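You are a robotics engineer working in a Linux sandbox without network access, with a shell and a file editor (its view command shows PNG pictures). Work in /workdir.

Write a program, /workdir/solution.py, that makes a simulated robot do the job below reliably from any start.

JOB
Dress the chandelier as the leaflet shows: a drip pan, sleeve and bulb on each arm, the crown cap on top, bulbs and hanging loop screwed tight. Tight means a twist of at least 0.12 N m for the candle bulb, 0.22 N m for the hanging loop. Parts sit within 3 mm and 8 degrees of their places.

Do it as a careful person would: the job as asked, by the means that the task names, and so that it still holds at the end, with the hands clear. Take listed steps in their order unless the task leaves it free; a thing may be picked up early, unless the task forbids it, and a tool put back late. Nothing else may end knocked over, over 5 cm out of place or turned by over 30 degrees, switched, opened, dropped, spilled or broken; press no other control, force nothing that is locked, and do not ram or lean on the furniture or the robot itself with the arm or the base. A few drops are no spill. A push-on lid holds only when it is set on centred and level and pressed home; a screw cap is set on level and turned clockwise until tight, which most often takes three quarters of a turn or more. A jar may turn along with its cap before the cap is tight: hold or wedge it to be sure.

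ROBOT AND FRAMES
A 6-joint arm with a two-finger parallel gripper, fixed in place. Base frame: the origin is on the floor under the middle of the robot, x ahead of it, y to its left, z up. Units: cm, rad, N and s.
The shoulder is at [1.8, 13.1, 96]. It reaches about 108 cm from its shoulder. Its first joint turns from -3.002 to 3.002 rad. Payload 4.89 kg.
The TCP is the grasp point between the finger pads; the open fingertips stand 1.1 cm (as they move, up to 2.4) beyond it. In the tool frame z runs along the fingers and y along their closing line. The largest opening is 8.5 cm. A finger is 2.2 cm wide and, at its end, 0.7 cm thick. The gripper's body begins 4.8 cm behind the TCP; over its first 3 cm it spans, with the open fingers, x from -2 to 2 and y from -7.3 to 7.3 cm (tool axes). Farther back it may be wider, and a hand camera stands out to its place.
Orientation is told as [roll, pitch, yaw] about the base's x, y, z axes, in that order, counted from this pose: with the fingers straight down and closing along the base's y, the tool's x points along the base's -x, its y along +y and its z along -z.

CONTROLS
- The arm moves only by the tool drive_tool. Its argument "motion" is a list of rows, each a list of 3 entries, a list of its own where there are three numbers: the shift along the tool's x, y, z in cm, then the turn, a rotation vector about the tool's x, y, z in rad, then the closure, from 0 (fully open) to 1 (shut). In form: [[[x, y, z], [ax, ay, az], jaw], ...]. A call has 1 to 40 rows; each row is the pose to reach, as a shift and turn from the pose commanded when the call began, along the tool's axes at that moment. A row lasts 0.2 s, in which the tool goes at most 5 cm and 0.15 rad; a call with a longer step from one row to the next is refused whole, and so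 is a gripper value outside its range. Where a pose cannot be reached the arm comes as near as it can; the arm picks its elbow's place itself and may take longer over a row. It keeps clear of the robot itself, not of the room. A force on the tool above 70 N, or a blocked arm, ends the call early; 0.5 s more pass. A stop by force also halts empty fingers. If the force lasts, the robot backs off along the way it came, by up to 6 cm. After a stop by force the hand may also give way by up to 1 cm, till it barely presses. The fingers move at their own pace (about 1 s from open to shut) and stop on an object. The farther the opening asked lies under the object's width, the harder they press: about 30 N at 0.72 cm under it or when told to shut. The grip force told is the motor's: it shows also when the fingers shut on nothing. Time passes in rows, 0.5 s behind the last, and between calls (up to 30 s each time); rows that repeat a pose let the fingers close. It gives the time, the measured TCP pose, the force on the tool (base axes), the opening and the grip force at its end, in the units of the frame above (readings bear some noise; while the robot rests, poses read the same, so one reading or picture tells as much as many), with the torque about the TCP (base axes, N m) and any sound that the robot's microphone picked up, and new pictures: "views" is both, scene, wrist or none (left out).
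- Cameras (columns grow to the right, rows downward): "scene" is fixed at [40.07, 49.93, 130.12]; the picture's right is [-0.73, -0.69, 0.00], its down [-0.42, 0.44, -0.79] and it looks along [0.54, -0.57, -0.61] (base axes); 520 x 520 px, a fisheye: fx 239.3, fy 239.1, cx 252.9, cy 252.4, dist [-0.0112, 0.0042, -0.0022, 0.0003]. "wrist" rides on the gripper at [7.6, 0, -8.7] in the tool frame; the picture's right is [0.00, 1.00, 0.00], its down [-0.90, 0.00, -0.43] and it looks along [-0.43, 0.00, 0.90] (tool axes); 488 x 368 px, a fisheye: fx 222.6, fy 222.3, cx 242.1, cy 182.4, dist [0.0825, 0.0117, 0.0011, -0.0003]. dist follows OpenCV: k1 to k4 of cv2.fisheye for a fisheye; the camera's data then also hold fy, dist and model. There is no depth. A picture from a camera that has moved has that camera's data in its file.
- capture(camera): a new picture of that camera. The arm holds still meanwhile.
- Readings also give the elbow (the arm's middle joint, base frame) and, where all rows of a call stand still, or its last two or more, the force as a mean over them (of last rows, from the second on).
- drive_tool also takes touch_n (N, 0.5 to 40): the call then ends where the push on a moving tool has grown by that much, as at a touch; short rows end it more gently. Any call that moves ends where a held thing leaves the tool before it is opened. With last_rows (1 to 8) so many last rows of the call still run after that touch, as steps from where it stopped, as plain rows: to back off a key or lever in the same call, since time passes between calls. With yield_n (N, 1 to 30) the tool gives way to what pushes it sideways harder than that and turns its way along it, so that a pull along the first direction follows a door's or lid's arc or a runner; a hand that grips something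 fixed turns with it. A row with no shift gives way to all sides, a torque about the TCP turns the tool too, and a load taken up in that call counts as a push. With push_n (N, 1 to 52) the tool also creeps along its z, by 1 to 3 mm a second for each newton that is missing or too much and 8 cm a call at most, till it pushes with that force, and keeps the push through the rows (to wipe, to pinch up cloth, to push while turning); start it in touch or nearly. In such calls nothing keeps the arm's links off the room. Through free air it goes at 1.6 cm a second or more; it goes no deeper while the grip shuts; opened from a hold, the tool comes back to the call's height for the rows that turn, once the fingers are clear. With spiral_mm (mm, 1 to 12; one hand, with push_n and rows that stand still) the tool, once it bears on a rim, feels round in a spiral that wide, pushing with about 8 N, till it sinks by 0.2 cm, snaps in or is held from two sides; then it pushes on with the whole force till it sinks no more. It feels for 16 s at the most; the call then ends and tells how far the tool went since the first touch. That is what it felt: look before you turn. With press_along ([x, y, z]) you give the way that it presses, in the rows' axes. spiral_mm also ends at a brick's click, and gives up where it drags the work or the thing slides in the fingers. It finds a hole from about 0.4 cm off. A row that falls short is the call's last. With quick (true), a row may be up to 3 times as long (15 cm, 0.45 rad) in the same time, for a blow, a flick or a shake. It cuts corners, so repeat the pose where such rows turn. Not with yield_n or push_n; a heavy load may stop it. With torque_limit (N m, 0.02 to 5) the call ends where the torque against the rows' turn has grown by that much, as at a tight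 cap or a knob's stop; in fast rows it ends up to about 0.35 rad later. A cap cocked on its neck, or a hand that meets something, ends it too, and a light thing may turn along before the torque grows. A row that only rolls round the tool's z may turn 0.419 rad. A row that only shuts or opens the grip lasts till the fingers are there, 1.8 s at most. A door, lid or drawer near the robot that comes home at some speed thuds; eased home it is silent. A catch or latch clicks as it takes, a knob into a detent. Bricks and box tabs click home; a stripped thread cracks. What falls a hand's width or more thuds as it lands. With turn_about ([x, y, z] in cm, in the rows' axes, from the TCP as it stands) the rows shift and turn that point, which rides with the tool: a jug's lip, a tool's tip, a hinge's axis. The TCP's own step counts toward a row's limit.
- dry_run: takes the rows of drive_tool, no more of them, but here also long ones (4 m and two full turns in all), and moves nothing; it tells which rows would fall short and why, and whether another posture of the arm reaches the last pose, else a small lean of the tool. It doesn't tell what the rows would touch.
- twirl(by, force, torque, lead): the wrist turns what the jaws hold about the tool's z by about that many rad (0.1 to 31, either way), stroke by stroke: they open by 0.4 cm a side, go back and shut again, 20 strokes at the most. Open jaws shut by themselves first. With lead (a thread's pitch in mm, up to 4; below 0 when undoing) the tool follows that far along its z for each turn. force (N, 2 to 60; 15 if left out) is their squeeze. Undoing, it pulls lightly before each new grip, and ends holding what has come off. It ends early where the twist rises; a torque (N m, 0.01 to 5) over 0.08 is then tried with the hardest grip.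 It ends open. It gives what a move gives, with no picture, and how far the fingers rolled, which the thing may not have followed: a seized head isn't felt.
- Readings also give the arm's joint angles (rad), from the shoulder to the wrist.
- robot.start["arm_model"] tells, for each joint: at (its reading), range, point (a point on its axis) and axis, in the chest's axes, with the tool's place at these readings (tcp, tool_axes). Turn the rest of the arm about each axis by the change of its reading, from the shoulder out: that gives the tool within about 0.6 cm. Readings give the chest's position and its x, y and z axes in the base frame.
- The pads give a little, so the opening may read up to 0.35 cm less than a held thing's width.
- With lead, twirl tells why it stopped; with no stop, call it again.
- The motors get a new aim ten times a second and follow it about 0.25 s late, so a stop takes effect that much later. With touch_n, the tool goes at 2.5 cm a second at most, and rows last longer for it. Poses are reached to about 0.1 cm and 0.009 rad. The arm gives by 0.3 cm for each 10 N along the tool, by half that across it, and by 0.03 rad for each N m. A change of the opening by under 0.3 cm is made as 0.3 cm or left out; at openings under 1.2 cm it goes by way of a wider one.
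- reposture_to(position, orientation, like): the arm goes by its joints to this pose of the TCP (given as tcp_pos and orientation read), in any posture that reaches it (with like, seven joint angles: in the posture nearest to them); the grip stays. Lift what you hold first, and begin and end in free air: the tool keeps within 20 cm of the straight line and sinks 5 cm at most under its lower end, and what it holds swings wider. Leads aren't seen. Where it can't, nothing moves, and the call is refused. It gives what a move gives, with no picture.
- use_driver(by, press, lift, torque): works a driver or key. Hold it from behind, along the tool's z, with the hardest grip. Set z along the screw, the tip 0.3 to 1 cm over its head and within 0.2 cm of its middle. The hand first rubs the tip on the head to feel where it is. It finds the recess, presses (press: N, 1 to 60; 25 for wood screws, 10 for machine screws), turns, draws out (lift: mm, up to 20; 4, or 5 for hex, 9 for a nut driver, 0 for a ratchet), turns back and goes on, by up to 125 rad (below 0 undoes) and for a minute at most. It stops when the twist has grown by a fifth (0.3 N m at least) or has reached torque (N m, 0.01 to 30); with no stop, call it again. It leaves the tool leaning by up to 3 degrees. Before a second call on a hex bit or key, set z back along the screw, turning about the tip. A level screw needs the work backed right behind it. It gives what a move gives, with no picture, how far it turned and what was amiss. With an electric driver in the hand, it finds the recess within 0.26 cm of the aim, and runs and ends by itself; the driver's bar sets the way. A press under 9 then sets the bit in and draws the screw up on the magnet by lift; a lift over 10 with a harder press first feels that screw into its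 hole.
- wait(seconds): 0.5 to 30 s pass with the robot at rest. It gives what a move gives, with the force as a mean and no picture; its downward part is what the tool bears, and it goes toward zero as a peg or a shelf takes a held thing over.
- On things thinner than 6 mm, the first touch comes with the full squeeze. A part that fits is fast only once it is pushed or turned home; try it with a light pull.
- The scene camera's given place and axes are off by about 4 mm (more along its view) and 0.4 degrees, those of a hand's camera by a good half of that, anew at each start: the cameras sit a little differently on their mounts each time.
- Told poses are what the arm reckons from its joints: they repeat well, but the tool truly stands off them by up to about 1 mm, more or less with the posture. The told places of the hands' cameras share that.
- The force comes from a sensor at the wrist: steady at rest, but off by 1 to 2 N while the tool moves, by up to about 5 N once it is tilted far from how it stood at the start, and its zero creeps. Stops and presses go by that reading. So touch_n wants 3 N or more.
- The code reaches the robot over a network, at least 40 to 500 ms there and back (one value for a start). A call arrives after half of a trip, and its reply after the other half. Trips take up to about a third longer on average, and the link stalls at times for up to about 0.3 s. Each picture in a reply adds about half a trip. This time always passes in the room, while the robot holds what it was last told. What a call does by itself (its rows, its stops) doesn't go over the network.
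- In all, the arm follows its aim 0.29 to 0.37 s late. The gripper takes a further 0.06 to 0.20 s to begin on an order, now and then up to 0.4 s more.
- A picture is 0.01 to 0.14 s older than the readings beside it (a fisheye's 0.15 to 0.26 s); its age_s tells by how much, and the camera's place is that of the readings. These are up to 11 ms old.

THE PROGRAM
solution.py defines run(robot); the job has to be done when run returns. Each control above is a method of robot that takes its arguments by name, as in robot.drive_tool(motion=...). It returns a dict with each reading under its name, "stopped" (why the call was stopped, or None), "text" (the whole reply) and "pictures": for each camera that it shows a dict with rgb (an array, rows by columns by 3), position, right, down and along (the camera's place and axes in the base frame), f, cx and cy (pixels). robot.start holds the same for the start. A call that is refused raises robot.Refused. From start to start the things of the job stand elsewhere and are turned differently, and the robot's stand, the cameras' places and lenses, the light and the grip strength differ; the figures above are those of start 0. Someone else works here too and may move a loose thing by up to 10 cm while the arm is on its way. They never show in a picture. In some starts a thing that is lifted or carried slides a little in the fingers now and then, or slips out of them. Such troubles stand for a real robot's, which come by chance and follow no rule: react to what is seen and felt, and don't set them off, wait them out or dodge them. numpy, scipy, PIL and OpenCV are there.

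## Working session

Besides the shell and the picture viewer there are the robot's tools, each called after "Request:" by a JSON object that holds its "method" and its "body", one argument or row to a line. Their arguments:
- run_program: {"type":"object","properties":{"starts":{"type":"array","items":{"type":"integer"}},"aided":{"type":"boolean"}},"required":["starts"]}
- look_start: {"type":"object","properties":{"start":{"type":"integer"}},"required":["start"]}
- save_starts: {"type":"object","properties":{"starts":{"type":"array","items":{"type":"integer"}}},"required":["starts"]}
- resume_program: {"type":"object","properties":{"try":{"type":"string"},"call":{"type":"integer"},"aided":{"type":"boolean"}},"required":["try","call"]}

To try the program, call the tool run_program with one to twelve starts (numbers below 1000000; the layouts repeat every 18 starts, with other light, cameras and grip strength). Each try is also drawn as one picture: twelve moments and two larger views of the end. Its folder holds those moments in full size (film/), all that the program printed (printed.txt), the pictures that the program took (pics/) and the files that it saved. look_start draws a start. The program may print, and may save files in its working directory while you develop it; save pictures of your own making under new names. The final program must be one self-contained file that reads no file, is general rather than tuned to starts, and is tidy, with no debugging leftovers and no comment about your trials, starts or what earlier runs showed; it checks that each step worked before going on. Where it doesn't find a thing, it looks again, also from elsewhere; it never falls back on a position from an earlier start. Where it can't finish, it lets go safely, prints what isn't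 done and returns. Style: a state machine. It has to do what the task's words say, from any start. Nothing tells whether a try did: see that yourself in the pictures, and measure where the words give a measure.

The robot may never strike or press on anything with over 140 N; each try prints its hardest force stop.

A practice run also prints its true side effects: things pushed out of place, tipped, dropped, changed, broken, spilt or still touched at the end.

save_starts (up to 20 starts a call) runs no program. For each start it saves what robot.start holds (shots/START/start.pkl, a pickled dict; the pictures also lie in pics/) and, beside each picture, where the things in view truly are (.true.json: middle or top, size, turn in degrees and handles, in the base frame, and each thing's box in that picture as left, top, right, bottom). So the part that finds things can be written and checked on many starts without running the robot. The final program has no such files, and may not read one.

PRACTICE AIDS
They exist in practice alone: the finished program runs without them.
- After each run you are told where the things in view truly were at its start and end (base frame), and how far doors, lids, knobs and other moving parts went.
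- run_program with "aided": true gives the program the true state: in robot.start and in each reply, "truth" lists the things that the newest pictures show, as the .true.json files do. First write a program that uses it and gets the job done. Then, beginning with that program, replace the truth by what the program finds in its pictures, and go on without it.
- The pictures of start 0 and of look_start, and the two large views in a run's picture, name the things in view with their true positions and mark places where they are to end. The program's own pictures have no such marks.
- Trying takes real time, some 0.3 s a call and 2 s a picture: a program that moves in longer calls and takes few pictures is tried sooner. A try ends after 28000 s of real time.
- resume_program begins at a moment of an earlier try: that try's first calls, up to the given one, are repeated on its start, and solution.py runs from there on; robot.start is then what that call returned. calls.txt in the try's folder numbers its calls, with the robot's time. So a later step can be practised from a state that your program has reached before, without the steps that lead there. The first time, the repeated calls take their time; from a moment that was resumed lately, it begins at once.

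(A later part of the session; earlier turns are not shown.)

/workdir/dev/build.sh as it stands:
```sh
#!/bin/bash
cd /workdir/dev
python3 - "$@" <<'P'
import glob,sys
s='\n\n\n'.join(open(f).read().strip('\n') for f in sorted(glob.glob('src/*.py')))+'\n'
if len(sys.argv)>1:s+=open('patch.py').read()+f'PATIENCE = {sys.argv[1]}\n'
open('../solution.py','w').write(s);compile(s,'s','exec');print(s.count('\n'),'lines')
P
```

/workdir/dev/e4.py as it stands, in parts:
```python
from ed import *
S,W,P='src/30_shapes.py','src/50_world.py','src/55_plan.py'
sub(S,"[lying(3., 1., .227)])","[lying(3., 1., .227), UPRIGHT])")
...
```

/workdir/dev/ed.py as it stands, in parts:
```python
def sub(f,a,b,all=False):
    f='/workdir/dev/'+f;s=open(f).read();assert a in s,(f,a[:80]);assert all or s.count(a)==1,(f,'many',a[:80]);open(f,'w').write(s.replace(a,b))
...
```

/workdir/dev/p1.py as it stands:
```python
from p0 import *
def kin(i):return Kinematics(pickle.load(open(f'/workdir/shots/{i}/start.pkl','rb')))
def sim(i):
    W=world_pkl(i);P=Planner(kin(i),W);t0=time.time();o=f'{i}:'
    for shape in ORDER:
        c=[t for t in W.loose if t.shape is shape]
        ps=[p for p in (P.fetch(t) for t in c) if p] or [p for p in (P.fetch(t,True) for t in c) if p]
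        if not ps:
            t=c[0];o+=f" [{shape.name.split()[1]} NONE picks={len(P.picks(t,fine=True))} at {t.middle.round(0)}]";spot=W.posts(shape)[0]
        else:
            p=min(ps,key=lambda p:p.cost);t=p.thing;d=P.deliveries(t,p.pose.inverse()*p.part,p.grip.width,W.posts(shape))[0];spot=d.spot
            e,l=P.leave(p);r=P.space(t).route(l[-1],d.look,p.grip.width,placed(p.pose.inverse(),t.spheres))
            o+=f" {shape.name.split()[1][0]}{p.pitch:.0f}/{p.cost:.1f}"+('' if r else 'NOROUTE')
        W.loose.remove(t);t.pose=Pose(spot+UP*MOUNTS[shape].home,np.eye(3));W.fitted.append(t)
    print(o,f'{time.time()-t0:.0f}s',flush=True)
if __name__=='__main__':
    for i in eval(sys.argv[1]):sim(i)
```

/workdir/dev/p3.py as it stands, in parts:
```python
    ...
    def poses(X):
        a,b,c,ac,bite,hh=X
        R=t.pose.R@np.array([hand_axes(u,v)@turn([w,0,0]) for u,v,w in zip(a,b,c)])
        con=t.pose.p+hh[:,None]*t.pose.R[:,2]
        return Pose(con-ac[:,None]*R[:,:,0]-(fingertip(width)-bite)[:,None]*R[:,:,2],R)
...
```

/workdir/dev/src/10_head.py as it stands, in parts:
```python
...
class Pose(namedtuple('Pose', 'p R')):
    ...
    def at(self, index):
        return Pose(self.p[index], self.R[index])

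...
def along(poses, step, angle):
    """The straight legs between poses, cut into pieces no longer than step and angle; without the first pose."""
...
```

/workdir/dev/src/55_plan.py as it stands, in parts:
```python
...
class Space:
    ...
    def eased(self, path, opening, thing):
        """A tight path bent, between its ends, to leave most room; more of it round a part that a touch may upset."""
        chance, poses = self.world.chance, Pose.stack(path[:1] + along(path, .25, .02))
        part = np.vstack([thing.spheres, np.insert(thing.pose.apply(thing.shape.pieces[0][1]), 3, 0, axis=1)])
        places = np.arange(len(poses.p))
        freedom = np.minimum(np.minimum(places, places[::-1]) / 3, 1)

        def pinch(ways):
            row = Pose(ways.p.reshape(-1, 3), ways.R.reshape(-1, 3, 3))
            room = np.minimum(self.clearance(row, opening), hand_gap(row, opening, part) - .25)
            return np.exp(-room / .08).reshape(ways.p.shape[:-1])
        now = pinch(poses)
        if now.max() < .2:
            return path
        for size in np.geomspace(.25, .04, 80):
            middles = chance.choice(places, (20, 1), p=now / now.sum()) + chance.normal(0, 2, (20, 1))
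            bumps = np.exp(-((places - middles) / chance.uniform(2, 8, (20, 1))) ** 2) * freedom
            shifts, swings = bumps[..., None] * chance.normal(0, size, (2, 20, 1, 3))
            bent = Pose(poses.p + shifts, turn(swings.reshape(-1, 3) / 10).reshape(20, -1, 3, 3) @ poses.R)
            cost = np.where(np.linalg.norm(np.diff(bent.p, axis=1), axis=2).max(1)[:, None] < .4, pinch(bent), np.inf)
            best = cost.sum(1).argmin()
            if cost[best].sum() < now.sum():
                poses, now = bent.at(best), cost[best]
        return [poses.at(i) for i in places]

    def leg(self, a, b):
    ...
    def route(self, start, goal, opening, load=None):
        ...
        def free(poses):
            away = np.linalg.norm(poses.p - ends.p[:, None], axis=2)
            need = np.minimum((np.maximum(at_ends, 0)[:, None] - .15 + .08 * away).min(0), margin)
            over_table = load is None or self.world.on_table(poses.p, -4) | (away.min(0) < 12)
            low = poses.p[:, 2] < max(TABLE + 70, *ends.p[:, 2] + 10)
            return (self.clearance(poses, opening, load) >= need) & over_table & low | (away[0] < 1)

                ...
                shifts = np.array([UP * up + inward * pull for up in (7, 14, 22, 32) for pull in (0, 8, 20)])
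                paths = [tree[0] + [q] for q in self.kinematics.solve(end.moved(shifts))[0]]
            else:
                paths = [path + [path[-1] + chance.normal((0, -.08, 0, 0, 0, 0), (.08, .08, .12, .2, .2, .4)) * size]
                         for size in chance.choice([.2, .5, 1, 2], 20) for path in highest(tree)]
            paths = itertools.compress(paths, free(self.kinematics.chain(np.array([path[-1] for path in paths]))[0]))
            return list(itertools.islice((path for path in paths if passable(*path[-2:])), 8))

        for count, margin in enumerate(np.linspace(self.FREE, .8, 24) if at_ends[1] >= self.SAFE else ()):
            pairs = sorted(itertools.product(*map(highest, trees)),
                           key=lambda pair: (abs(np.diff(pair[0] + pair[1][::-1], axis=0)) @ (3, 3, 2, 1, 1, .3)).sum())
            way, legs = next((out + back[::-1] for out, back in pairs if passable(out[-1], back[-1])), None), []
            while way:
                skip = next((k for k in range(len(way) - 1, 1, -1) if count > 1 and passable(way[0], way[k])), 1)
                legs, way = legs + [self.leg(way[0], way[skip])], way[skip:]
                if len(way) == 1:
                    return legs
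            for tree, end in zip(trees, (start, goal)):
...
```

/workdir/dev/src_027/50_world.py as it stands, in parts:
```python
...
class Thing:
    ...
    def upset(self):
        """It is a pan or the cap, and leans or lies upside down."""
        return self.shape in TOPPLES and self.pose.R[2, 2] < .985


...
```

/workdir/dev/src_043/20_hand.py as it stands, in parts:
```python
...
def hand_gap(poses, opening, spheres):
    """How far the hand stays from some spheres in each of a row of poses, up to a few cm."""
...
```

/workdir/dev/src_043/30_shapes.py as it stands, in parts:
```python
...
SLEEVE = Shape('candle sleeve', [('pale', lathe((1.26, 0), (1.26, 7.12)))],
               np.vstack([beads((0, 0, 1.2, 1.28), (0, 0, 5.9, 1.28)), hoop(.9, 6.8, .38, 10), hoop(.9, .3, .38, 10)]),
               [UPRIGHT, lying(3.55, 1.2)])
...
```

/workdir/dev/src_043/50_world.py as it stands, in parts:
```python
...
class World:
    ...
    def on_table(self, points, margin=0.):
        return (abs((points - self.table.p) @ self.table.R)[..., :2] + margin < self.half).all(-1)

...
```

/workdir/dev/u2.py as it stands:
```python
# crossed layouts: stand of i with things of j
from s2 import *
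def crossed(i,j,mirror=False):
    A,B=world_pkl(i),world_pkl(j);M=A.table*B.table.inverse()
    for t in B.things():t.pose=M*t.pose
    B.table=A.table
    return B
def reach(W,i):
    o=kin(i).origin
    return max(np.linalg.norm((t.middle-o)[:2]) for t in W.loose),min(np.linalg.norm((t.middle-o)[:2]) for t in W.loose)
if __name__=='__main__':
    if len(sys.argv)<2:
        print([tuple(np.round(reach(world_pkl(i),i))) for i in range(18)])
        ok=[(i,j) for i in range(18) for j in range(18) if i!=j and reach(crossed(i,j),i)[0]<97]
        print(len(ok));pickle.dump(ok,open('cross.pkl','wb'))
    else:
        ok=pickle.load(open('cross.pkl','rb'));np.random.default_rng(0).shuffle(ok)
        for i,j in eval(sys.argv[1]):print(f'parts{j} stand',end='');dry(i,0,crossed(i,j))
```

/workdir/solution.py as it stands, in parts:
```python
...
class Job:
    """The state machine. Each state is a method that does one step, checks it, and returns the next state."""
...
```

```bash
cd /workdir/runs; sed -n 254,345p 043_start68/log.txt | cut -c1-235
```

```text
== approach call 192 clock 751.2 candle sleeve fitted 4 
   pick aside=False cost 0.3 h 4.4 w 2.5 pitch 40 open 4.3 at [96.08 -6.12 77.55]
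   #193 n3 [ 95.37 -29.76  91.4 ] e [ 0.05 -0.01  0.03] [-9  4 -8] F [-0.2 -0.5  0.6] T [0.09 0.01 0.03] w 4.29 0.1 
   #194 n6 [ 95.37 -29.76  98.39] e [-0.   -0.   -0.01] [0 0 0] F [ 0.1 -0.5  1. ] T [0.09 0.07 0.03] w 4.29 0.1 
   #195 n37 [94.61 -2.27 97.91] e [-0.06 -0.01  0.11] [ 7 -2  2] F [-1.   0.4  1.5] T [ 0.12 -0.01  0.05] w 4.29 0.1 
   #196 n10 [94.66 -2.22 83.91] e [-0.01  0.04  0.11] [ 7 -2  2] F [-1.  -0.1  1.5] T [ 0.17 -0.02  0.09] w 4.29 0.0 
   near pic48 candle sleeve match 0.93 seen 1.00 at [96.17 -6.26 77.55] moved [ 0.09 -0.15  0.  ] [-0.  0. -0.] T[96.0, -6.0, 77.5] -53.0 0 d=[-0.17  0.26 -0.05]
   #198 n17 touch_ [95.92 -5.72 79.61] e [-0.05  0.    0.03] [-4  1  2] F [-0.8  0.5  2.1] T [0.14 0.03 0.06] w 4.29 0.2 
== grip call 198 clock 790.1 candle sleeve fitted 4 
   near pic49 candle sleeve match 0.86 seen 1.00 at [96.19 -6.26 77.55] moved [0.02 0.   0.  ] [0. 0. 0.] T[96.0, -6.0, 77.5] -53.0 0 d=[-0.19  0.26 -0.05]
   #200 n2 touch_ [95.99 -5.77 79.54] e [-0.01 -0.05 -0.04] [-4  1  2] F [-1.4  0.4  2. ] T [ 0.15 -0.01  0.09] w 4.29 0.1 
   #201 n3 [95.99 -5.77 79.55] e [-0.01 -0.05 -0.03] [-4  1  2] F [-1.5  0.6  2.1] T [ 0.14 -0.03  0.1 ] w 2.32 19.9 
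   #202 n18 touch_ [95.17 -3.51 86.69] e [-0.01 -0.04 -0.07] [-4  1  2] F [-0.6  0.5  1.6] T [0.13 0.04 0.  ] w 2.32 19.3 
== carry call 202 clock 797.5 candle sleeve fitted 4 
   #203 n17 [ 95.11  -3.63 108.78] e [-0.06 -0.12  0.09] [0 0 0] F [-1.   0.3  1.3] T [0.12 0.   0.04] w 2.29 19.0 
   #204 n39 [ 78.68 -20.   105.58] e [-0.06 -0.13 -0.05] [10 -1 -6] F [ 0.3 -0.7 -0.3] T [ 0.13  0.03 -0.01] w 2.29 19.1 
   #205 n27 [ 68.63 -24.27 111.93] e [-0.1  -0.07 -0.1 ] [ 7  0 -6] F [ 1.1 -1.4 -1.4] T [0.26 0.07 0.11] w 2.29 19.3 
   #206 n14 [ 76.13 -27.03  97.94] e [-0.07  0.04 -0.09] [ 5 -1 -6] F [ 1.  -1.3 -1.4] T [0.25 0.05 0.11] w 2.29 19.4 
== align call 206 clock 819.9 candle sleeve fitted 4 
   hand pic50 candle sleeve match 0.85 seen 0.56 at [ 76.08 -26.35  95.92] moved [ 0.03  0.18 -0.02] [0.5 0.  0. ] T[76.1, -26.7, 95.8] 122.0 9 d=[ 0.02 -0.35 -0.12]
   #208 n4 [ 76.74 -30.69  96.49] e [-0.01 -0.05  0.03] [ 3  4 -1] F [ 0.8 -0.7 -0.8] T [0.14 0.01 0.11] w 2.29 18.3 
== insert call 208 clock 821.8 candle sleeve fitted 4 
   #209 n4 touch_ [ 76.8  -30.6   95.83] e [ 0.05  0.04 -0.03] [-5 -2  8] F [ 0.9 -1.2 -0.8] T [0.19 0.01 0.1 ] w 2.29 18.9 
   #210 n18 touch_ [ 76.74 -30.59  94.75] e [-0.01  0.05  0.89] [-2 -3 -2] F [ 1.  -0.6 -0.1] T [0.18 0.   0.09] w 2.29 18.4 row 13: the force on the tool changed by as much a
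   #211 n3 push_n spiral [ 76.65 -30.34  93.81] e [-0.12  0.28 -0.94] [ -5  -1 -23] F [ 0.7 -0.8 -0.5] T [ 0.14 -0.02  0.1 ] w 2.29 19.0 row 3: it sank and bears again, or is held from tw
   #212 n17 touch_ [ 76.24 -27.13  98.03] e [ 0.04 -0.06  0.  ] [ 1 -4  2] F [ 1.2 -1.3 -0.9] T [0.21 0.03 0.13] w 2.29 18.7 
== align call 212 clock 836.9 candle sleeve fitted 4 
   hand pic51 candle sleeve match 0.89 seen 0.56 at [ 76.19 -26.49  95.99] moved [ 0.   -0.02 -0.02] [ 0.2 -0.  -0. ] T[76.2, -26.8, 95.9] 123.0 5 d=[ 0.01 -0.31 -0.09]
   #214 n4 [ 76.69 -30.52  96.48] e [-0.05  0.09  0.  ] [ 0 -1  0] F [ 0.7 -1.2 -1.3] T [0.23 0.   0.07] w 2.29 18.6 
== insert call 214 clock 839.4 candle sleeve fitted 4 
   #215 n4 touch_ [ 76.76 -30.6   95.87] e [ 0.02  0.01 -0.01] [ 0 -1  0] F [ 1.  -1.1 -1.2] T [0.2  0.03 0.13] w 2.29 18.6 
   #216 n18 touch_ [ 76.75 -30.61  95.85] e [ 0.01 -0.    1.97] [ 0 -1  0] F [ 1.3 -1.2 -1. ] T [0.21 0.07 0.16] w 2.29 18.5 row 4: the force on the tool changed by as much as
   #217 n3 push_n spiral [ 76.65 -30.48  94.24] e [-0.11  0.12 -1.59] [24 -5 -8] F [ 1.2 -1.1 -1.2] T [0.27 0.08 0.14] w 2.29 19.0 row 3: it sank and bears again, or is held from tw
   #218 n16 touch_ [ 76.2  -27.07  98.02] e [ 0.    0.   -0.01] [2 2 1] F [ 0.8 -1.7 -1.2] T [0.28 0.01 0.09] w 2.29 18.5 
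== align call 218 clock 852.4 candle sleeve fitted 4 
   hand pic52 candle sleeve match 0.89 seen 0.56 at [ 76.16 -26.46  95.99] moved [ 0.01 -0.01  0.01] [0.2 0.1 0. ] T[76.1, -26.8, 95.9] 123.0 5 d=[-0.06 -0.34 -0.09]
   #220 n4 [ 76.75 -30.61  96.47] e [ 0.03 -0.03 -0.  ] [ 1  3 -2] F [ 0.9 -1.2 -0.8] T [0.18 0.01 0.1 ] w 2.29 18.6 
== insert call 220 clock 854.3 candle sleeve fitted 4 
   #221 n4 touch_ [ 76.66 -30.63  95.9 ] e [-0.06 -0.05  0.03] [ -1 -10  -1] F [ 0.7 -1.7 -0.5] T [0.23 0.   0.07] w 2.29 18.6 
   #222 n18 touch_ [ 76.64 -30.64  95.86] e [-0.08 -0.06  1.99] [ -1 -10  -1] F [ 1.  -1.7 -0.3] T [0.24 0.02 0.09] w 2.29 19.1 row 4: the force on the tool changed by as much as
   #223 n3 push_n spiral [ 76.6  -30.48  94.21] e [-0.06  0.15 -1.65] [24 -9 -8] F [ 0.9 -1.3 -0.1] T [0.16 0.01 0.12] w 2.29 18.9 row 3: it sank and bears again, or is held from tw
   #224 n16 touch_ [ 76.23 -27.06  98.05] e [0.03 0.01 0.02] [ 0 -4  2] F [ 0.7 -1.9 -1. ] T [ 0.27 -0.01  0.07] w 2.29 18.7 
== align call 224 clock 867.3 candle sleeve fitted 4 
   hand pic53 candle sleeve match 0.87 seen 0.57 at [ 76.19 -26.45  95.99] moved [-0.01  0.01 -0.03] [0.2 0.  0. ] T[76.2, -26.8, 96.0] 123.0 5 d=[ 0.01 -0.35  0.01]
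   #226 n4 [ 76.65 -30.62  96.43] e [-0.08 -0.05 -0.07] [ 0  7 -2] F [ 1.3 -1.5 -1.5] T [0.28 0.09 0.13] w 2.29 18.3 
== insert call 226 clock 869.2 candle sleeve fitted 4 
   #227 n3 touch_ [ 76.77 -30.55  95.91] e [0.04 0.02 0.01] [ 0 -7 -1] F [ 1.1 -1.5 -1.1] T [0.24 0.06 0.13] w 2.29 18.5 
   #228 n18 touch_ [ 76.65 -30.4   94.2 ] e [-0.08  0.17  0.3 ] [ 3  2 -1] F [ 1.1 -0.7 -0.9] T [0.23 0.06 0.14] w 2.29 18.8 row 18: the force on the tool changed by as much a
   #229 n3 push_n spiral [ 76.62 -30.26  93.19] e [-0.12  0.31 -1.02] [ 0 -2 -3] F [ 1.1 -1.3 -2.5] T [0.14 0.02 0.15] w 2.29 18.8 row 3: it sank and bears again, or is held from tw
   #230 n18 touch_ [ 76.2  -27.09  98.1 ] e [ 0.   -0.02  0.07] [-1 -4  1] F [ 0.9 -2.  -1.2] T [0.3  0.01 0.1 ] w 2.29 18.7 
!! MISHAP insert Mishap('the candle sleeve does not go on')
== recover call 230 clock 886.8 candle sleeve fitted 4 
== carry call 230 clock 886.8 candle sleeve fitted 4 
   #231 n14 [ 68.78 -24.31 112.14] e [ 0.04 -0.1   0.04] [ 6  3 -2] F [ 1.3 -1.2 -1.5] T [0.26 0.07 0.12] w 2.29 19.0 
   #232 n39 [80.04 -8.76 97.71] e [-0.01 -0.03  0.05] [4 2 2] F [-0.3 -1.3 -0.3] T [ 0.21 -0.06 -0.05] w 2.29 18.5 
   #233 n39 [83.74 14.07 92.76] e [-0.09  0.    0.17] [1 0 0] F [-0.5 -0.4  1.7] T [0.2  0.05 0.05] w 2.29 18.8 
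   #234 n9 [82.52 19.13 92.78] e [-0.03  0.01  0.08] [5 2 0] F [-0.7 -0.3  1.7] T [0.19 0.06 0.06] w 2.29 18.1 
   #235 n6 [82.53 19.12 85.86] e [-0.02  0.    0.16] [5 2 0] F [-0.7 -0.4  2. ] T [0.21 0.08 0.09] w 2.29 18.5 
== set_down call 235 clock 911.8 candle sleeve fitted 4 
   #236 n14 touch_ [82.5  19.13 80.79] e [-0.05  0.01  0.09] [5 2 0] F [-0.6  0.   2.2] T [0.18 0.11 0.06] w 2.29 18.0 
   #237 n14 touch_ [82.52 19.12 79.97] e [-0.03  0.    0.57] [5 2 0] F [-0.9  0.1  2.5] T [0.14 0.06 0.08] w 2.29 18.8 row 13: the force on the tool changed by as much a
   #238 n3 [82.52 19.12 79.97] e [-0.03  0.    0.02] [5 2 0] F [-0.7 -0.1  1.9] T [0.17 0.08 0.08] w 4.12 0.0 
   #239 n13 touch_ [80.29 21.81 84.27] e [-0.02  0.04  0.05] [5 2 0] F [-0.6 -0.2  1.8] T [0.17 0.07 0.05] w 4.12 0.0 
   near pic54 candle sleeve match 0.92 seen 1.00 at [83.22 18.35 77.63] moved [ 0.39 -0.31 -0.  ] [-0.  0.  0.] T[83.1, 18.5, 77.5] -27.0 0 d=[-0.12  0.15 -0.13]
== choose call 240 clock 924.0 candle sleeve fitted 4 
   cpu 20
== approach call 240 clock 924.0 candle sleeve fitted 4 
   pick aside=False cost 0.2 h 6.0 w 2.5 pitch 10 open 4.3 at [83.22 18.35 77.63]
   #241 n3 [80.29 21.8  84.27] e [-0.02  0.03  0.05] [5 2 0] F [-0.5 -0.3  1.9] T [0.19 0.09 0.05] w 4.41 0.0 
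   #242 n24 [82.89 19.27 86.28] e [-0.    0.01 -0.  ] [-2  2 -3] F [ 0.2 -0.3  0.4] T [ 0.08  0.05 -0.02] w 4.41 0.0 
   near pic55 candle sleeve match 0.90 seen 1.00 at [83.19 18.36 77.63] moved [-0.03  0.01 -0.  ] [-0. -0.  0.] T[83.1, 18.5, 77.5] -27.0 0 d=[-0.09  0.14 -0.13]
   #244 n16 touch_ [83.14 18.51 81.3 ] e [-0.01  0.04 -0.05] [-2  2  6] F [ 0.  -0.6  0.8] T [0.13 0.03 0.01] w 4.41 0.0 
== grip call 244 clock 955.0 candle sleeve fitted 4 
   near pic56 candle sleeve match 0.78 seen 1.00 at [83.21 18.33 77.63] moved [ 0.02 -0.03 -0.  ] [ 0. -0.  0.] T[83.1, 18.5, 77.5] -27.0 0 d=[-0.11  0.17 -0.13]
   #246 n2 touch_ [83.11 18.37 81.43] e [-0.06 -0.07  0.08] [ 3 -4 -4] F [ 0.  -0.9  0.7] T [0.15 0.02 0.  ] w 4.41 0.0 
   #247 n3 [83.11 18.37 81.43] e [-0.06 -0.07  0.08] [ 1 -5 -4] F [ 0.2 -0.8  0.7] T [ 0.14  0.05 -0.01] w 2.49 19.9 
   #248 n14 touch_ [83.14 18.37 87.45] e [-0.03 -0.07 -0.  ] [ 3 -4 -4] F [-0.1 -0.5 -0.2] T [ 0.09 -0.02 -0.01] w 2.49 19.9 
== carry call 248 clock 961.4 candle sleeve fitted 4 
   #249 n39 [78.32 -4.77 98.66] e [0.04 0.04 0.  ] [-1  1  0] F [ 0.7 -1.  -0.4] T [0.16 0.09 0.02] w 2.49 19.6 
   #250 n5 [77.36 -6.8  99.84] e [0.03 0.05 0.02] [-4  1  0] F [ 0.3 -0.7 -0.3] T [0.13 0.03 0.01] w 2.49 20.5 
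== align call 250 clock 971.6 candle sleeve fitted 4 
   hand pic57 candle sleeve match 0.79 seen 0.69 at [77.41 -6.76 95.93] moved [ 0.05 -0.04 -0.11] [-0.  -0.2 -0. ] T[77.4, -6.9, 96.0] 122.0 0 d=[-0.01 -0.14  0.07]
   #252 n4 [ 76.71 -10.17  98.35] e [ 0.02 -0.03  0.01] [1 1 0] F [ 0.2 -0.8 -0.1] T [0.11 0.01 0.02] w 2.49 19.8 
== insert call 252 clock 973.6 candle sleeve fitted 4 
   #253 n4 touch_ [ 76.73 -10.14  97.73] e [ 0.04  0.   -0.01] [2 3 0] F [ 0.6 -1.1 -0.2] T [0.17 0.05 0.05] w 2.49 19.5 
   #254 n18 touch_ [ 76.72 -10.16  97.71] e [ 0.03 -0.02  1.97] [2 3 0] F [ 0.8 -1.1  0.2] T [0.14 0.05 0.04] w 2.49 19.9 row 5: the force on the tool changed by as much as
   #255 n3 push_n spiral [ 76.6  -10.    90.63] e [-0.13  0.14 -7.06] [-1 -3 -1] F [-0.4  0.8  8. ] T [0.1  0.14 0.03] w 2.49 19.7 
   #256 n3 [ 76.59 -10.    90.63] e [-0.01  0.    0.  ] [0 0 0] F [ 0.4 -1.1  0.3] T [0.15 0.03 0.05] w 4.09 0.1 
   #257 n12 touch_ [ 76.46 -10.9   95.18] e [-0.   -0.04 -0.37] [6 4 1] F [ 0.7 -1.  -0.2] T [0.15 0.07 0.03] w 4.09 0.1 
== check call 257 clock 991.0 candle sleeve fitted 5 
   post pic58 candle sleeve match 0.68 seen 1.00 at [ 76.66 -10.14  86.63] moved [-0.07  0.08 -0.07] [0.2 0.1 0. ] T[76.6, -10.0, 86.7] 122.0 0 d=[-0.06  0.14  0.07]
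== choose call 258 clock 991.0 candle sleeve fitted 5 
```

```bash
cd /workdir/dev; cat > /tmp/e.py <<'E'
from ed import *
sub('src/55_plan.py', '''"""A tight path bent, between its ends, to leave most room; more of it round a part that a touch may upset."""''',
 '''"""A tight path bent to leave most room, above all round a part that a touch may upset, and in slow steps."""''')
sub('src/55_plan.py', """        places = np.arange(len(poses.p))
""", """        places, spare = np.arange(len(poses.p)), .45 if thing.shape is SLEEVE and thing.symmetric else .25
""")
sub('src/55_plan.py', "hand_gap(row, opening, part) - .25)", "hand_gap(row, opening, part) - spare)")
sub('src/55_plan.py', "        return [poses.at(i) for i in places]\n", "        return path[:1] + along([poses.at(i) for i in places], .15, .012)\n")
sub('src/55_plan.py', "self.world.on_table(poses.p, -4) | (away.min(0) < 12)", "self.world.on_table(poses.p, inset) | (away.min(0) < 12)")
sub('src/55_plan.py', """        for count, margin in enumerate(np.linspace(self.FREE, .8, 24) if at_ends[1] >= self.SAFE else ()):
""", """        # Round by round, less room is asked for, and a load may pass nearer to the table's edge.
        rounds = np.linspace((self.FREE, 4), (.8, -4), 24) if at_ends[1] >= self.SAFE else ()
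        for count, (margin, inset) in enumerate(rounds):
""")
E
PYTHONPATH=. python3 /tmp/e.py; python3 u7.py "range(1,5)"
```

```text
043_start50 1 cost 8.1 open 3.2 part 0.26 rest -0.12 hand -0.12 z [-0.108  0.044 -0.993] 12s
043_start50 2 cost 6.8 open 3.2 part 0.24 rest -0.14 hand -0.14 z [-0.111  0.003 -0.994] 12s
043_start50 3 cost 7.7 open 3.2 part 0.25 rest -0.07 hand -0.07 z [-0.102  0.01  -0.995] 12s
043_start50 4 cost 7.4 open 3.2 part 0.23 rest -0.11 hand -0.11 z [-0.109 -0.014 -0.994] 14s
043_start68 1 cost 7.7 open 3.2 part 0.23 rest -0.15 hand -0.15 z [-0.107 -0.017 -0.994] 13s
043_start68 2 cost 7.7 open 3.2 part 0.24 rest -0.16 hand -0.16 z [-0.104 -0.02  -0.994] 15s
043_start68 3 cost 8.2 open 3.2 part 0.25 rest -0.13 hand -0.13 z [-0.106  0.02  -0.994] 13s
043_start68 4 cost 7.9 open 3.2 part 0.24 rest -0.06 hand -0.06 z [-0.103 -0.006 -0.995] 14s
```

```bash
cd /workdir/dev; cat > patch6.py <<'E'

_choose0 = Job.choose
def _choose(self):
    r = _choose0(self)
    return self.finish if r == self.approach and not self.aside and not self.awkward else r
_choose.__name__ = 'choose'; Job.choose = _choose
E
./build.sh 8; cat patch6.py >> ../solution.py
```

```text
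1917 lines
```

Request:
{"method": "run_program", "body": {
  "starts": [14,32,50,68,86,104,122,140],
  "aided": true
}}

```text
start 14: the program ran to its end; ended at 699 s after 169 calls; force stops 0; side effects: none; picture: runs/046_start14/film.png
truly, at the start (base frame, cm): drip pan middle [76.5, 14.6, 74.8], turned -111.0 degrees; candle sleeve middle [78.1, 3.0, 78.7], turned -136.0 degrees; drip pan middle [90.6, 20.7, 74.8], turned 123.0 degrees; candle sleeve middle [96.0, -6.0, 77.5], turned -53.0 degrees; drip pan middle [85.0, -5.9, 74.8], turned 176.0 degrees; candle sleeve middle [92.4, -19.0, 78.3], turned -27.0 degrees; drip pan middle [68.4, -57.4, 74.8], turned -167.0 degrees; candle sleeve middle [83.0, -12.1, 77.5], turned 7.0 degrees; crown cap middle [70.0, -31.1, 74.7], turned -44.0 degrees; candle bulb middle [84.2, -36.1, 75.7], turned 79.0 degrees; candle bulb middle [94.2, -34.5, 75.7], turned -43.0 degrees; candle bulb middle [76.5, -26.1, 75.7], turned 138.0 degrees; candle bulb middle [77.7, -15.6, 75.7], turned 130.0 degrees; hanging loop middle [85.9, -54.8, 75.0], turned 78.0 degrees
truly, at the end (base frame, cm): drip pan middle [76.5, 14.6, 74.8], turned -111.0 degrees; candle sleeve middle [78.1, 3.0, 78.7], turned -136.0 degrees; drip pan middle [90.6, 20.7, 74.8], turned 123.0 degrees; candle sleeve middle [96.0, -6.0, 77.5], turned -53.0 degrees; drip pan middle [85.0, -5.9, 74.8], turned 176.0 degrees; candle sleeve middle [73.8, 22.0, 77.5], turned 5.0 degrees; drip pan middle [68.4, -57.4, 74.8], turned -167.0 degrees; candle sleeve middle [83.0, -12.1, 77.5], turned 7.0 degrees; crown cap middle [70.0, -31.1, 74.7], turned -44.0 degrees; candle bulb middle [84.2, -36.1, 75.7], turned 79.0 degrees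; candle bulb middle [94.2, -34.5, 75.7], turned -43.0 degrees; candle bulb middle [73.7, 27.9, 75.7], turned 79.0 degrees; candle bulb middle [69.5, -12.3, 75.7], turned -138.0 degrees
grip: the fingers missed the candle bulb
Not done: a drip pan is not on.
Not done: a drip pan is not on.
Not done: a drip pan is not on.
Not done: a drip pan is not on.
Not done: a candle sleeve is not on.
Not done: a candle sleeve is not on.
Not done: a candle sleeve is not on.
Not done: a candle sleeve is not on.
Not done: a candle bulb is not on.
Not done: a candle bulb is not on.
Not done: a candle bulb is not on.
Not done: a candle bulb is not on.
Not done: a crown cap is not on.
Not done: a hanging loop is not on.

start 32: the program ran to its end; ended at 433 s after 108 calls; force stops 0; side effects: none; picture: runs/046_start32/film.png
truly, at the start (base frame, cm): drip pan middle [76.5, 14.6, 74.8], turned -111.0 degrees; candle sleeve middle [78.1, 3.0, 78.7], turned -136.0 degrees; drip pan middle [90.6, 20.7, 74.8], turned 123.0 degrees; candle sleeve middle [96.0, -6.0, 77.5], turned -53.0 degrees; drip pan middle [85.0, -5.9, 74.8], turned 176.0 degrees; candle sleeve middle [92.4, -19.0, 78.3], turned -27.0 degrees; drip pan middle [68.4, -57.4, 74.8], turned -167.0 degrees; candle sleeve middle [83.0, -12.1, 77.5], turned 7.0 degrees; crown cap middle [70.0, -31.1, 74.7], turned -44.0 degrees; candle bulb middle [84.2, -36.1, 75.7], turned 79.0 degrees; candle bulb middle [94.2, -34.5, 75.7], turned -43.0 degrees; candle bulb middle [76.5, -26.1, 75.7], turned 138.0 degrees; candle bulb middle [77.7, -15.6, 75.7], turned 130.0 degrees; hanging loop middle [85.9, -54.8, 75.0], turned 78.0 degrees
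truly, at the end (base frame, cm): drip pan middle [76.5, 14.6, 74.8], turned -111.0 degrees; candle sleeve middle [78.1, 3.0, 78.7], turned -136.0 degrees; drip pan middle [90.6, 20.7, 74.8], turned 123.0 degrees; candle sleeve middle [96.0, -6.0, 77.5], turned -53.0 degrees; drip pan middle [85.0, -5.9, 74.8], turned 176.0 degrees; candle sleeve middle [73.5, 21.8, 77.5], turned -13.0 degrees; drip pan middle [68.4, -57.4, 74.8], turned -167.0 degrees; candle sleeve middle [83.0, -12.1, 77.5], turned 7.0 degrees; crown cap middle [70.0, -31.1, 74.7], turned -44.0 degrees; candle bulb middle [84.2, -36.1, 75.7], turned 79.0 degrees; candle bulb middle [94.2, -34.5, 75.7], turned -43.0 degrees; candle bulb middle [79.7, -67.9, 75.7], turned 101.0 degrees; candle bulb middle [73.3, 26.9, 75.7], turned -97.0 degrees; hanging loop middle [85.9, -54.8, 75.0], turned 78.0 degrees
study: the candle bulb cannot be made out
Not done: a drip pan is not on.
Not done: a drip pan is not on.
Not done: a drip pan is not on.
Not done: a drip pan is not on.
Not done: a candle sleeve is not on.
Not done: a candle sleeve is not on.
Not done: a candle sleeve is not on.
Not done: a candle sleeve is not on.
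Not done: a candle bulb is not on.
Not done: a candle bulb is not on.
Not done: a candle bulb is not on.
Not done: a candle bulb is not on.
Not done: a crown cap is not on.
Not done: a hanging loop is not on.

start 50: the program ran to its end; ended at 457 s after 111 calls; force stops 0; side effects: none; picture: runs/046_start50/film.png
truly, at the start (base frame, cm): drip pan middle [76.5, 14.6, 74.8], turned -111.0 degrees; candle sleeve middle [78.1, 3.0, 78.7], turned -136.0 degrees; drip pan middle [90.6, 20.7, 74.8], turned 123.0 degrees; candle sleeve middle [96.0, -6.0, 77.5], turned -53.0 degrees; drip pan middle [85.0, -5.9, 74.8], turned 176.0 degrees; candle sleeve middle [92.4, -19.0, 78.3], turned -27.0 degrees; drip pan middle [68.4, -57.4, 74.8], turned -167.0 degrees; candle sleeve middle [83.0, -12.1, 77.5], turned 7.0 degrees; crown cap middle [70.0, -31.1, 74.7], turned -44.0 degrees; candle bulb middle [84.2, -36.1, 75.7], turned 79.0 degrees; candle bulb middle [94.2, -34.5, 75.7], turned -43.0 degrees; candle bulb middle [76.5, -26.1, 75.7], turned 138.0 degrees; candle bulb middle [77.7, -15.6, 75.7], turned 130.0 degrees; hanging loop middle [85.9, -54.8, 75.0], turned 78.0 degrees
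truly, at the end (base frame, cm): drip pan middle [76.5, 14.6, 74.8], turned -111.0 degrees; candle sleeve middle [78.1, 3.0, 78.7], turned -136.0 degrees; drip pan middle [90.6, 20.7, 74.8], turned 123.0 degrees; candle sleeve middle [96.0, -6.0, 77.5], turned -53.0 degrees; drip pan middle [85.0, -5.9, 74.8], turned 176.0 degrees; candle sleeve middle [73.7, 21.8, 77.5], turned -50.0 degrees; drip pan middle [68.4, -57.4, 74.8], turned -167.0 degrees; candle sleeve middle [83.0, -12.1, 77.5], turned 7.0 degrees; crown cap middle [70.0, -31.1, 74.7], turned -44.0 degrees; candle bulb middle [84.2, -36.1, 75.7], turned 79.0 degrees; candle bulb middle [94.2, -34.5, 75.7], turned -43.0 degrees; candle bulb middle [73.7, 27.7, 75.7], turned 78.0 degrees; candle bulb middle [80.8, -68.1, 75.7], turned 0.0 degrees; hanging loop middle [85.9, -54.8, 75.0], turned 78.0 degrees
Not done: a drip pan is not on.
Not done: a drip pan is not on.
Not done: a drip pan is not on.
Not done: a drip pan is not on.
Not done: a candle sleeve is not on.
Not done: a candle sleeve is not on.
Not done: a candle sleeve is not on.
Not done: a candle sleeve is not on.
Not done: a candle bulb is not on.
Not done: a candle bulb is not on.
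Not done: a candle bulb is not on.
Not done: a candle bulb is not on.
Not done: a crown cap is not on.
Not done: a hanging loop is not on.

start 68: the program ran to its end; ended at 322 s after 78 calls; force stops 0; side effects: none; picture: runs/046_start68/film.png
truly, at the start (base frame, cm): drip pan middle [76.5, 14.6, 74.8], turned -111.0 degrees; candle sleeve middle [78.1, 3.0, 78.7], turned -136.0 degrees; drip pan middle [90.6, 20.7, 74.8], turned 123.0 degrees; candle sleeve middle [96.0, -6.0, 77.5], turned -53.0 degrees; drip pan middle [85.0, -5.9, 74.8], turned 176.0 degrees; candle sleeve middle [92.4, -19.0, 78.3], turned -27.0 degrees; drip pan middle [68.4, -57.4, 74.8], turned -167.0 degrees; candle sleeve middle [83.0, -12.1, 77.5], turned 7.0 degrees; crown cap middle [70.0, -31.1, 74.7], turned -44.0 degrees; candle bulb middle [84.2, -36.1, 75.7], turned 79.0 degrees; candle bulb middle [94.2, -34.5, 75.7], turned -43.0 degrees; candle bulb middle [76.5, -26.1, 75.7], turned 138.0 degrees; candle bulb middle [77.7, -15.6, 75.7], turned 130.0 degrees; hanging loop middle [85.9, -54.8, 75.0], turned 78.0 degrees
truly, at the end (base frame, cm): drip pan middle [76.5, 14.6, 74.8], turned -111.0 degrees; candle sleeve middle [78.1, 3.0, 78.7], turned -136.0 degrees; drip pan middle [90.6, 20.7, 74.8], turned 123.0 degrees; candle sleeve middle [96.0, -6.0, 77.5], turned -53.0 degrees; drip pan middle [85.0, -5.9, 74.8], turned 176.0 degrees; candle sleeve middle [73.9, 21.8, 77.5], turned -30.0 degrees; drip pan middle [68.4, -57.4, 74.8], turned -167.0 degrees; candle sleeve middle [83.0, -12.1, 77.5], turned 7.0 degrees; crown cap middle [70.0, -31.1, 74.7], turned -44.0 degrees; candle bulb middle [84.2, -36.1, 75.7], turned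 79.0 degrees; candle bulb middle [94.2, -34.5, 75.7], turned -43.0 degrees; candle bulb middle [80.1, -68.4, 75.7], turned 21.0 degrees; candle bulb middle [74.0, 28.4, 75.7], turned 76.0 degrees; hanging loop middle [85.9, -54.8, 75.0], turned 78.0 degrees
Not done: a drip pan is not on.
Not done: a drip pan is not on.
Not done: a drip pan is not on.
Not done: a drip pan is not on.
Not done: a candle sleeve is not on.
Not done: a candle sleeve is not on.
Not done: a candle sleeve is not on.
Not done: a candle sleeve is not on.
Not done: a candle bulb is not on.
Not done: a candle bulb is not on.
Not done: a candle bulb is not on.
Not done: a candle bulb is not on.
Not done: a crown cap is not on.
Not done: a hanging loop is not on.

start 86: the program ran to its end; ended at 391 s after 87 calls; force stops 0; side effects: none; picture: runs/046_start86/film.png
truly, at the start (base frame, cm): drip pan middle [76.5, 14.6, 74.8], turned -111.0 degrees; candle sleeve middle [78.1, 3.0, 78.7], turned -136.0 degrees; drip pan middle [90.6, 20.7, 74.8], turned 123.0 degrees; candle sleeve middle [96.0, -6.0, 77.5], turned -53.0 degrees; drip pan middle [85.0, -5.9, 74.8], turned 176.0 degrees; candle sleeve middle [92.4, -19.0, 78.3], turned -27.0 degrees; drip pan middle [68.4, -57.4, 74.8], turned -167.0 degrees; candle sleeve middle [83.0, -12.1, 77.5], turned 7.0 degrees; crown cap middle [70.0, -31.1, 74.7], turned -44.0 degrees; candle bulb middle [84.2, -36.1, 75.7], turned 79.0 degrees; candle bulb middle [94.2, -34.5, 75.7], turned -43.0 degrees; candle bulb middle [76.5, -26.1, 75.7], turned 138.0 degrees; candle bulb middle [77.7, -15.6, 75.7], turned 130.0 degrees; hanging loop middle [85.9, -54.8, 75.0], turned 78.0 degrees
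truly, at the end (base frame, cm): drip pan middle [76.5, 14.6, 74.8], turned -111.0 degrees; candle sleeve middle [78.1, 3.0, 78.7], turned -136.0 degrees; drip pan middle [90.6, 20.7, 74.8], turned 123.0 degrees; candle sleeve middle [96.0, -6.0, 77.5], turned -53.0 degrees; drip pan middle [85.0, -5.9, 74.8], turned 176.0 degrees; candle sleeve middle [74.0, 21.9, 77.5], turned -92.0 degrees; drip pan middle [68.4, -57.4, 74.8], turned -167.0 degrees; candle sleeve middle [83.0, -12.1, 77.5], turned 7.0 degrees; crown cap middle [70.0, -31.1, 74.7], turned -44.0 degrees; candle bulb middle [84.2, -36.1, 75.7], turned 79.0 degrees; candle bulb middle [94.2, -34.5, 75.7], turned -43.0 degrees; candle bulb middle [73.8, 27.7, 75.7], turned 78.0 degrees; candle bulb middle [79.9, -67.9, 75.7], turned 14.0 degrees; hanging loop middle [85.9, -54.8, 75.0], turned 78.0 degrees
Not done: a drip pan is not on.
Not done: a drip pan is not on.
Not done: a drip pan is not on.
Not done: a drip pan is not on.
Not done: a candle sleeve is not on.
Not done: a candle sleeve is not on.
Not done: a candle sleeve is not on.
Not done: a candle sleeve is not on.
Not done: a candle bulb is not on.
Not done: a candle bulb is not on.
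Not done: a candle bulb is not on.
Not done: a candle bulb is not on.
Not done: a crown cap is not on.
Not done: a hanging loop is not on.

start 104: the program ran to its end; ended at 420 s after 102 calls; force stops 0; side effects: none; picture: runs/046_start104/film.png
truly, at the start (base frame, cm): drip pan middle [76.5, 14.6, 74.8], turned -111.0 degrees; candle sleeve middle [78.1, 3.0, 78.7], turned -136.0 degrees; drip pan middle [90.6, 20.7, 74.8], turned 123.0 degrees; candle sleeve middle [96.0, -6.0, 77.5], turned -53.0 degrees; drip pan middle [85.0, -5.9, 74.8], turned 176.0 degrees; candle sleeve middle [92.4, -19.0, 78.3], turned -27.0 degrees; drip pan middle [68.4, -57.4, 74.8], turned -167.0 degrees; candle sleeve middle [83.0, -12.1, 77.5], turned 7.0 degrees; crown cap middle [70.0, -31.1, 74.7], turned -44.0 degrees; candle bulb middle [84.2, -36.1, 75.7], turned 79.0 degrees; candle bulb middle [94.2, -34.5, 75.7], turned -43.0 degrees; candle bulb middle [76.5, -26.1, 75.7], turned 138.0 degrees; candle bulb middle [77.7, -15.6, 75.7], turned 130.0 degrees; hanging loop middle [85.9, -54.8, 75.0], turned 78.0 degrees
truly, at the end (base frame, cm): drip pan middle [76.5, 14.6, 74.8], turned -111.0 degrees; candle sleeve middle [78.1, 3.0, 78.7], turned -136.0 degrees; drip pan middle [90.6, 20.7, 74.8], turned 123.0 degrees; candle sleeve middle [96.0, -6.0, 77.5], turned -53.0 degrees; drip pan middle [85.0, -5.9, 74.8], turned 176.0 degrees; candle sleeve middle [82.8, 24.6, 77.5], turned -94.0 degrees; drip pan middle [68.4, -57.4, 74.8], turned -167.0 degrees; candle sleeve middle [83.0, -12.1, 77.5], turned 7.0 degrees; crown cap middle [70.0, -31.1, 74.7], turned -44.0 degrees; candle bulb middle [84.2, -36.1, 75.7], turned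 79.0 degrees; candle bulb middle [94.2, -34.5, 75.7], turned -43.0 degrees; candle bulb middle [76.7, -68.3, 75.7], turned -112.0 degrees; candle bulb middle [74.5, 26.9, 75.7], turned -53.0 degrees; hanging loop middle [85.9, -54.8, 75.0], turned 78.0 degrees
carry: stopped in row 29: the held thing left the tool; the commanded pose is now the measured one
Not done: a drip pan is not on.
Not done: a drip pan is not on.
Not done: a drip pan is not on.
Not done: a drip pan is not on.
Not done: a candle sleeve is not on.
Not done: a candle sleeve is not on.
Not done: a candle sleeve is not on.
Not done: a candle sleeve is not on.
Not done: a candle bulb is not on.
Not done: a candle bulb is not on.
Not done: a candle bulb is not on.
Not done: a candle bulb is not on.
Not done: a crown cap is not on.
Not done: a hanging loop is not on.

start 122: the program ran to its end; ended at 331 s after 79 calls; force stops 0; side effects: none; picture: runs/046_start122/film.png
truly, at the start (base frame, cm): drip pan middle [76.5, 14.6, 74.8], turned -111.0 degrees; candle sleeve middle [78.1, 3.0, 78.7], turned -136.0 degrees; drip pan middle [90.6, 20.7, 74.8], turned 123.0 degrees; candle sleeve middle [96.0, -6.0, 77.5], turned -53.0 degrees; drip pan middle [85.0, -5.9, 74.8], turned 176.0 degrees; candle sleeve middle [92.4, -19.0, 78.3], turned -27.0 degrees; drip pan middle [68.4, -57.4, 74.8], turned -167.0 degrees; candle sleeve middle [83.0, -12.1, 77.5], turned 7.0 degrees; crown cap middle [70.0, -31.1, 74.7], turned -44.0 degrees; candle bulb middle [84.2, -36.1, 75.7], turned 79.0 degrees; candle bulb middle [94.2, -34.5, 75.7], turned -43.0 degrees; candle bulb middle [76.5, -26.1, 75.7], turned 138.0 degrees; candle bulb middle [77.7, -15.6, 75.7], turned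 130.0 degrees; hanging loop middle [85.9, -54.8, 75.0], turned 78.0 degrees
truly, at the end (base frame, cm): drip pan middle [76.5, 14.6, 74.8], turned -111.0 degrees; candle sleeve middle [78.1, 3.0, 78.7], turned -136.0 degrees; drip pan middle [90.6, 20.7, 74.8], turned 123.0 degrees; candle sleeve middle [96.0, -6.0, 77.5], turned -53.0 degrees; drip pan middle [85.0, -5.9, 74.8], turned 176.0 degrees; candle sleeve middle [73.5, 21.5, 77.5], turned -31.0 degrees; drip pan middle [68.4, -57.4, 74.8], turned -167.0 degrees; candle sleeve middle [83.0, -12.1, 77.5], turned 7.0 degrees; crown cap middle [70.0, -31.1, 74.7], turned -44.0 degrees; candle bulb middle [84.2, -36.1, 75.7], turned 79.0 degrees; candle bulb middle [94.2, -34.5, 75.7], turned -43.0 degrees; candle bulb middle [73.8, 27.6, 75.7], turned 78.0 degrees; candle bulb middle [77.8, -68.3, 75.7], turned -1.0 degrees; hanging loop middle [85.9, -54.8, 75.0], turned 78.0 degrees
Not done: a drip pan is not on.
Not done: a drip pan is not on.
Not done: a drip pan is not on.
Not done: a drip pan is not on.
Not done: a candle sleeve is not on.
Not done: a candle sleeve is not on.
Not done: a candle sleeve is not on.
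Not done: a candle sleeve is not on.
Not done: a candle bulb is not on.
Not done: a candle bulb is not on.
Not done: a candle bulb is not on.
Not done: a candle bulb is not on.
Not done: a crown cap is not on.
Not done: a hanging loop is not on.

start 140: the program ran to its end; ended at 453 s after 106 calls; force stops 0; side effects: none; picture: runs/046_start140/film.png
truly, at the start (base frame, cm): drip pan middle [76.5, 14.6, 74.8], turned -111.0 degrees; candle sleeve middle [78.1, 3.0, 78.7], turned -136.0 degrees; drip pan middle [90.6, 20.7, 74.8], turned 123.0 degrees; candle sleeve middle [96.0, -6.0, 77.5], turned -53.0 degrees; drip pan middle [85.0, -5.9, 74.8], turned 176.0 degrees; candle sleeve middle [92.4, -19.0, 78.3], turned -27.0 degrees; drip pan middle [68.4, -57.4, 74.8], turned -167.0 degrees; candle sleeve middle [83.0, -12.1, 77.5], turned 7.0 degrees; crown cap middle [70.0, -31.1, 74.7], turned -44.0 degrees; candle bulb middle [84.2, -36.1, 75.7], turned 79.0 degrees; candle bulb middle [94.2, -34.5, 75.7], turned -43.0 degrees; candle bulb middle [76.5, -26.1, 75.7], turned 138.0 degrees; candle bulb middle [77.7, -15.6, 75.7], turned 130.0 degrees; hanging loop middle [85.9, -54.8, 75.0], turned 78.0 degrees
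truly, at the end (base frame, cm): drip pan middle [76.5, 14.6, 74.8], turned -111.0 degrees; candle sleeve middle [78.1, 3.0, 78.7], turned -136.0 degrees; drip pan middle [90.6, 20.7, 74.8], turned 123.0 degrees; candle sleeve middle [96.0, -6.0, 77.5], turned -53.0 degrees; drip pan middle [85.0, -5.9, 74.8], turned 176.0 degrees; candle sleeve middle [73.6, 21.9, 77.5], turned -31.0 degrees; drip pan middle [68.4, -57.4, 74.8], turned -167.0 degrees; candle sleeve middle [83.0, -12.1, 77.5], turned 7.0 degrees; crown cap middle [70.0, -31.1, 74.7], turned -44.0 degrees; candle bulb middle [84.2, -36.1, 75.7], turned 79.0 degrees; candle bulb middle [94.2, -34.5, 75.7], turned -43.0 degrees; candle bulb middle [73.6, -68.2, 75.7], turned 97.0 degrees; candle bulb middle [73.8, 27.9, 75.7], turned 75.0 degrees; hanging loop middle [85.9, -54.8, 75.0], turned 78.0 degrees
grip: the fingers missed the candle bulb
Not done: a drip pan is not on.
Not done: a drip pan is not on.
Not done: a drip pan is not on.
Not done: a drip pan is not on.
Not done: a candle sleeve is not on.
Not done: a candle sleeve is not on.
Not done: a candle sleeve is not on.
Not done: a candle sleeve is not on.
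Not done: a candle bulb is not on.
Not done: a candle bulb is not on.
Not done: a candle bulb is not on.
Not done: a candle bulb is not on.
Not done: a crown cap is not on.
Not done: a hanging loop is not on.
```

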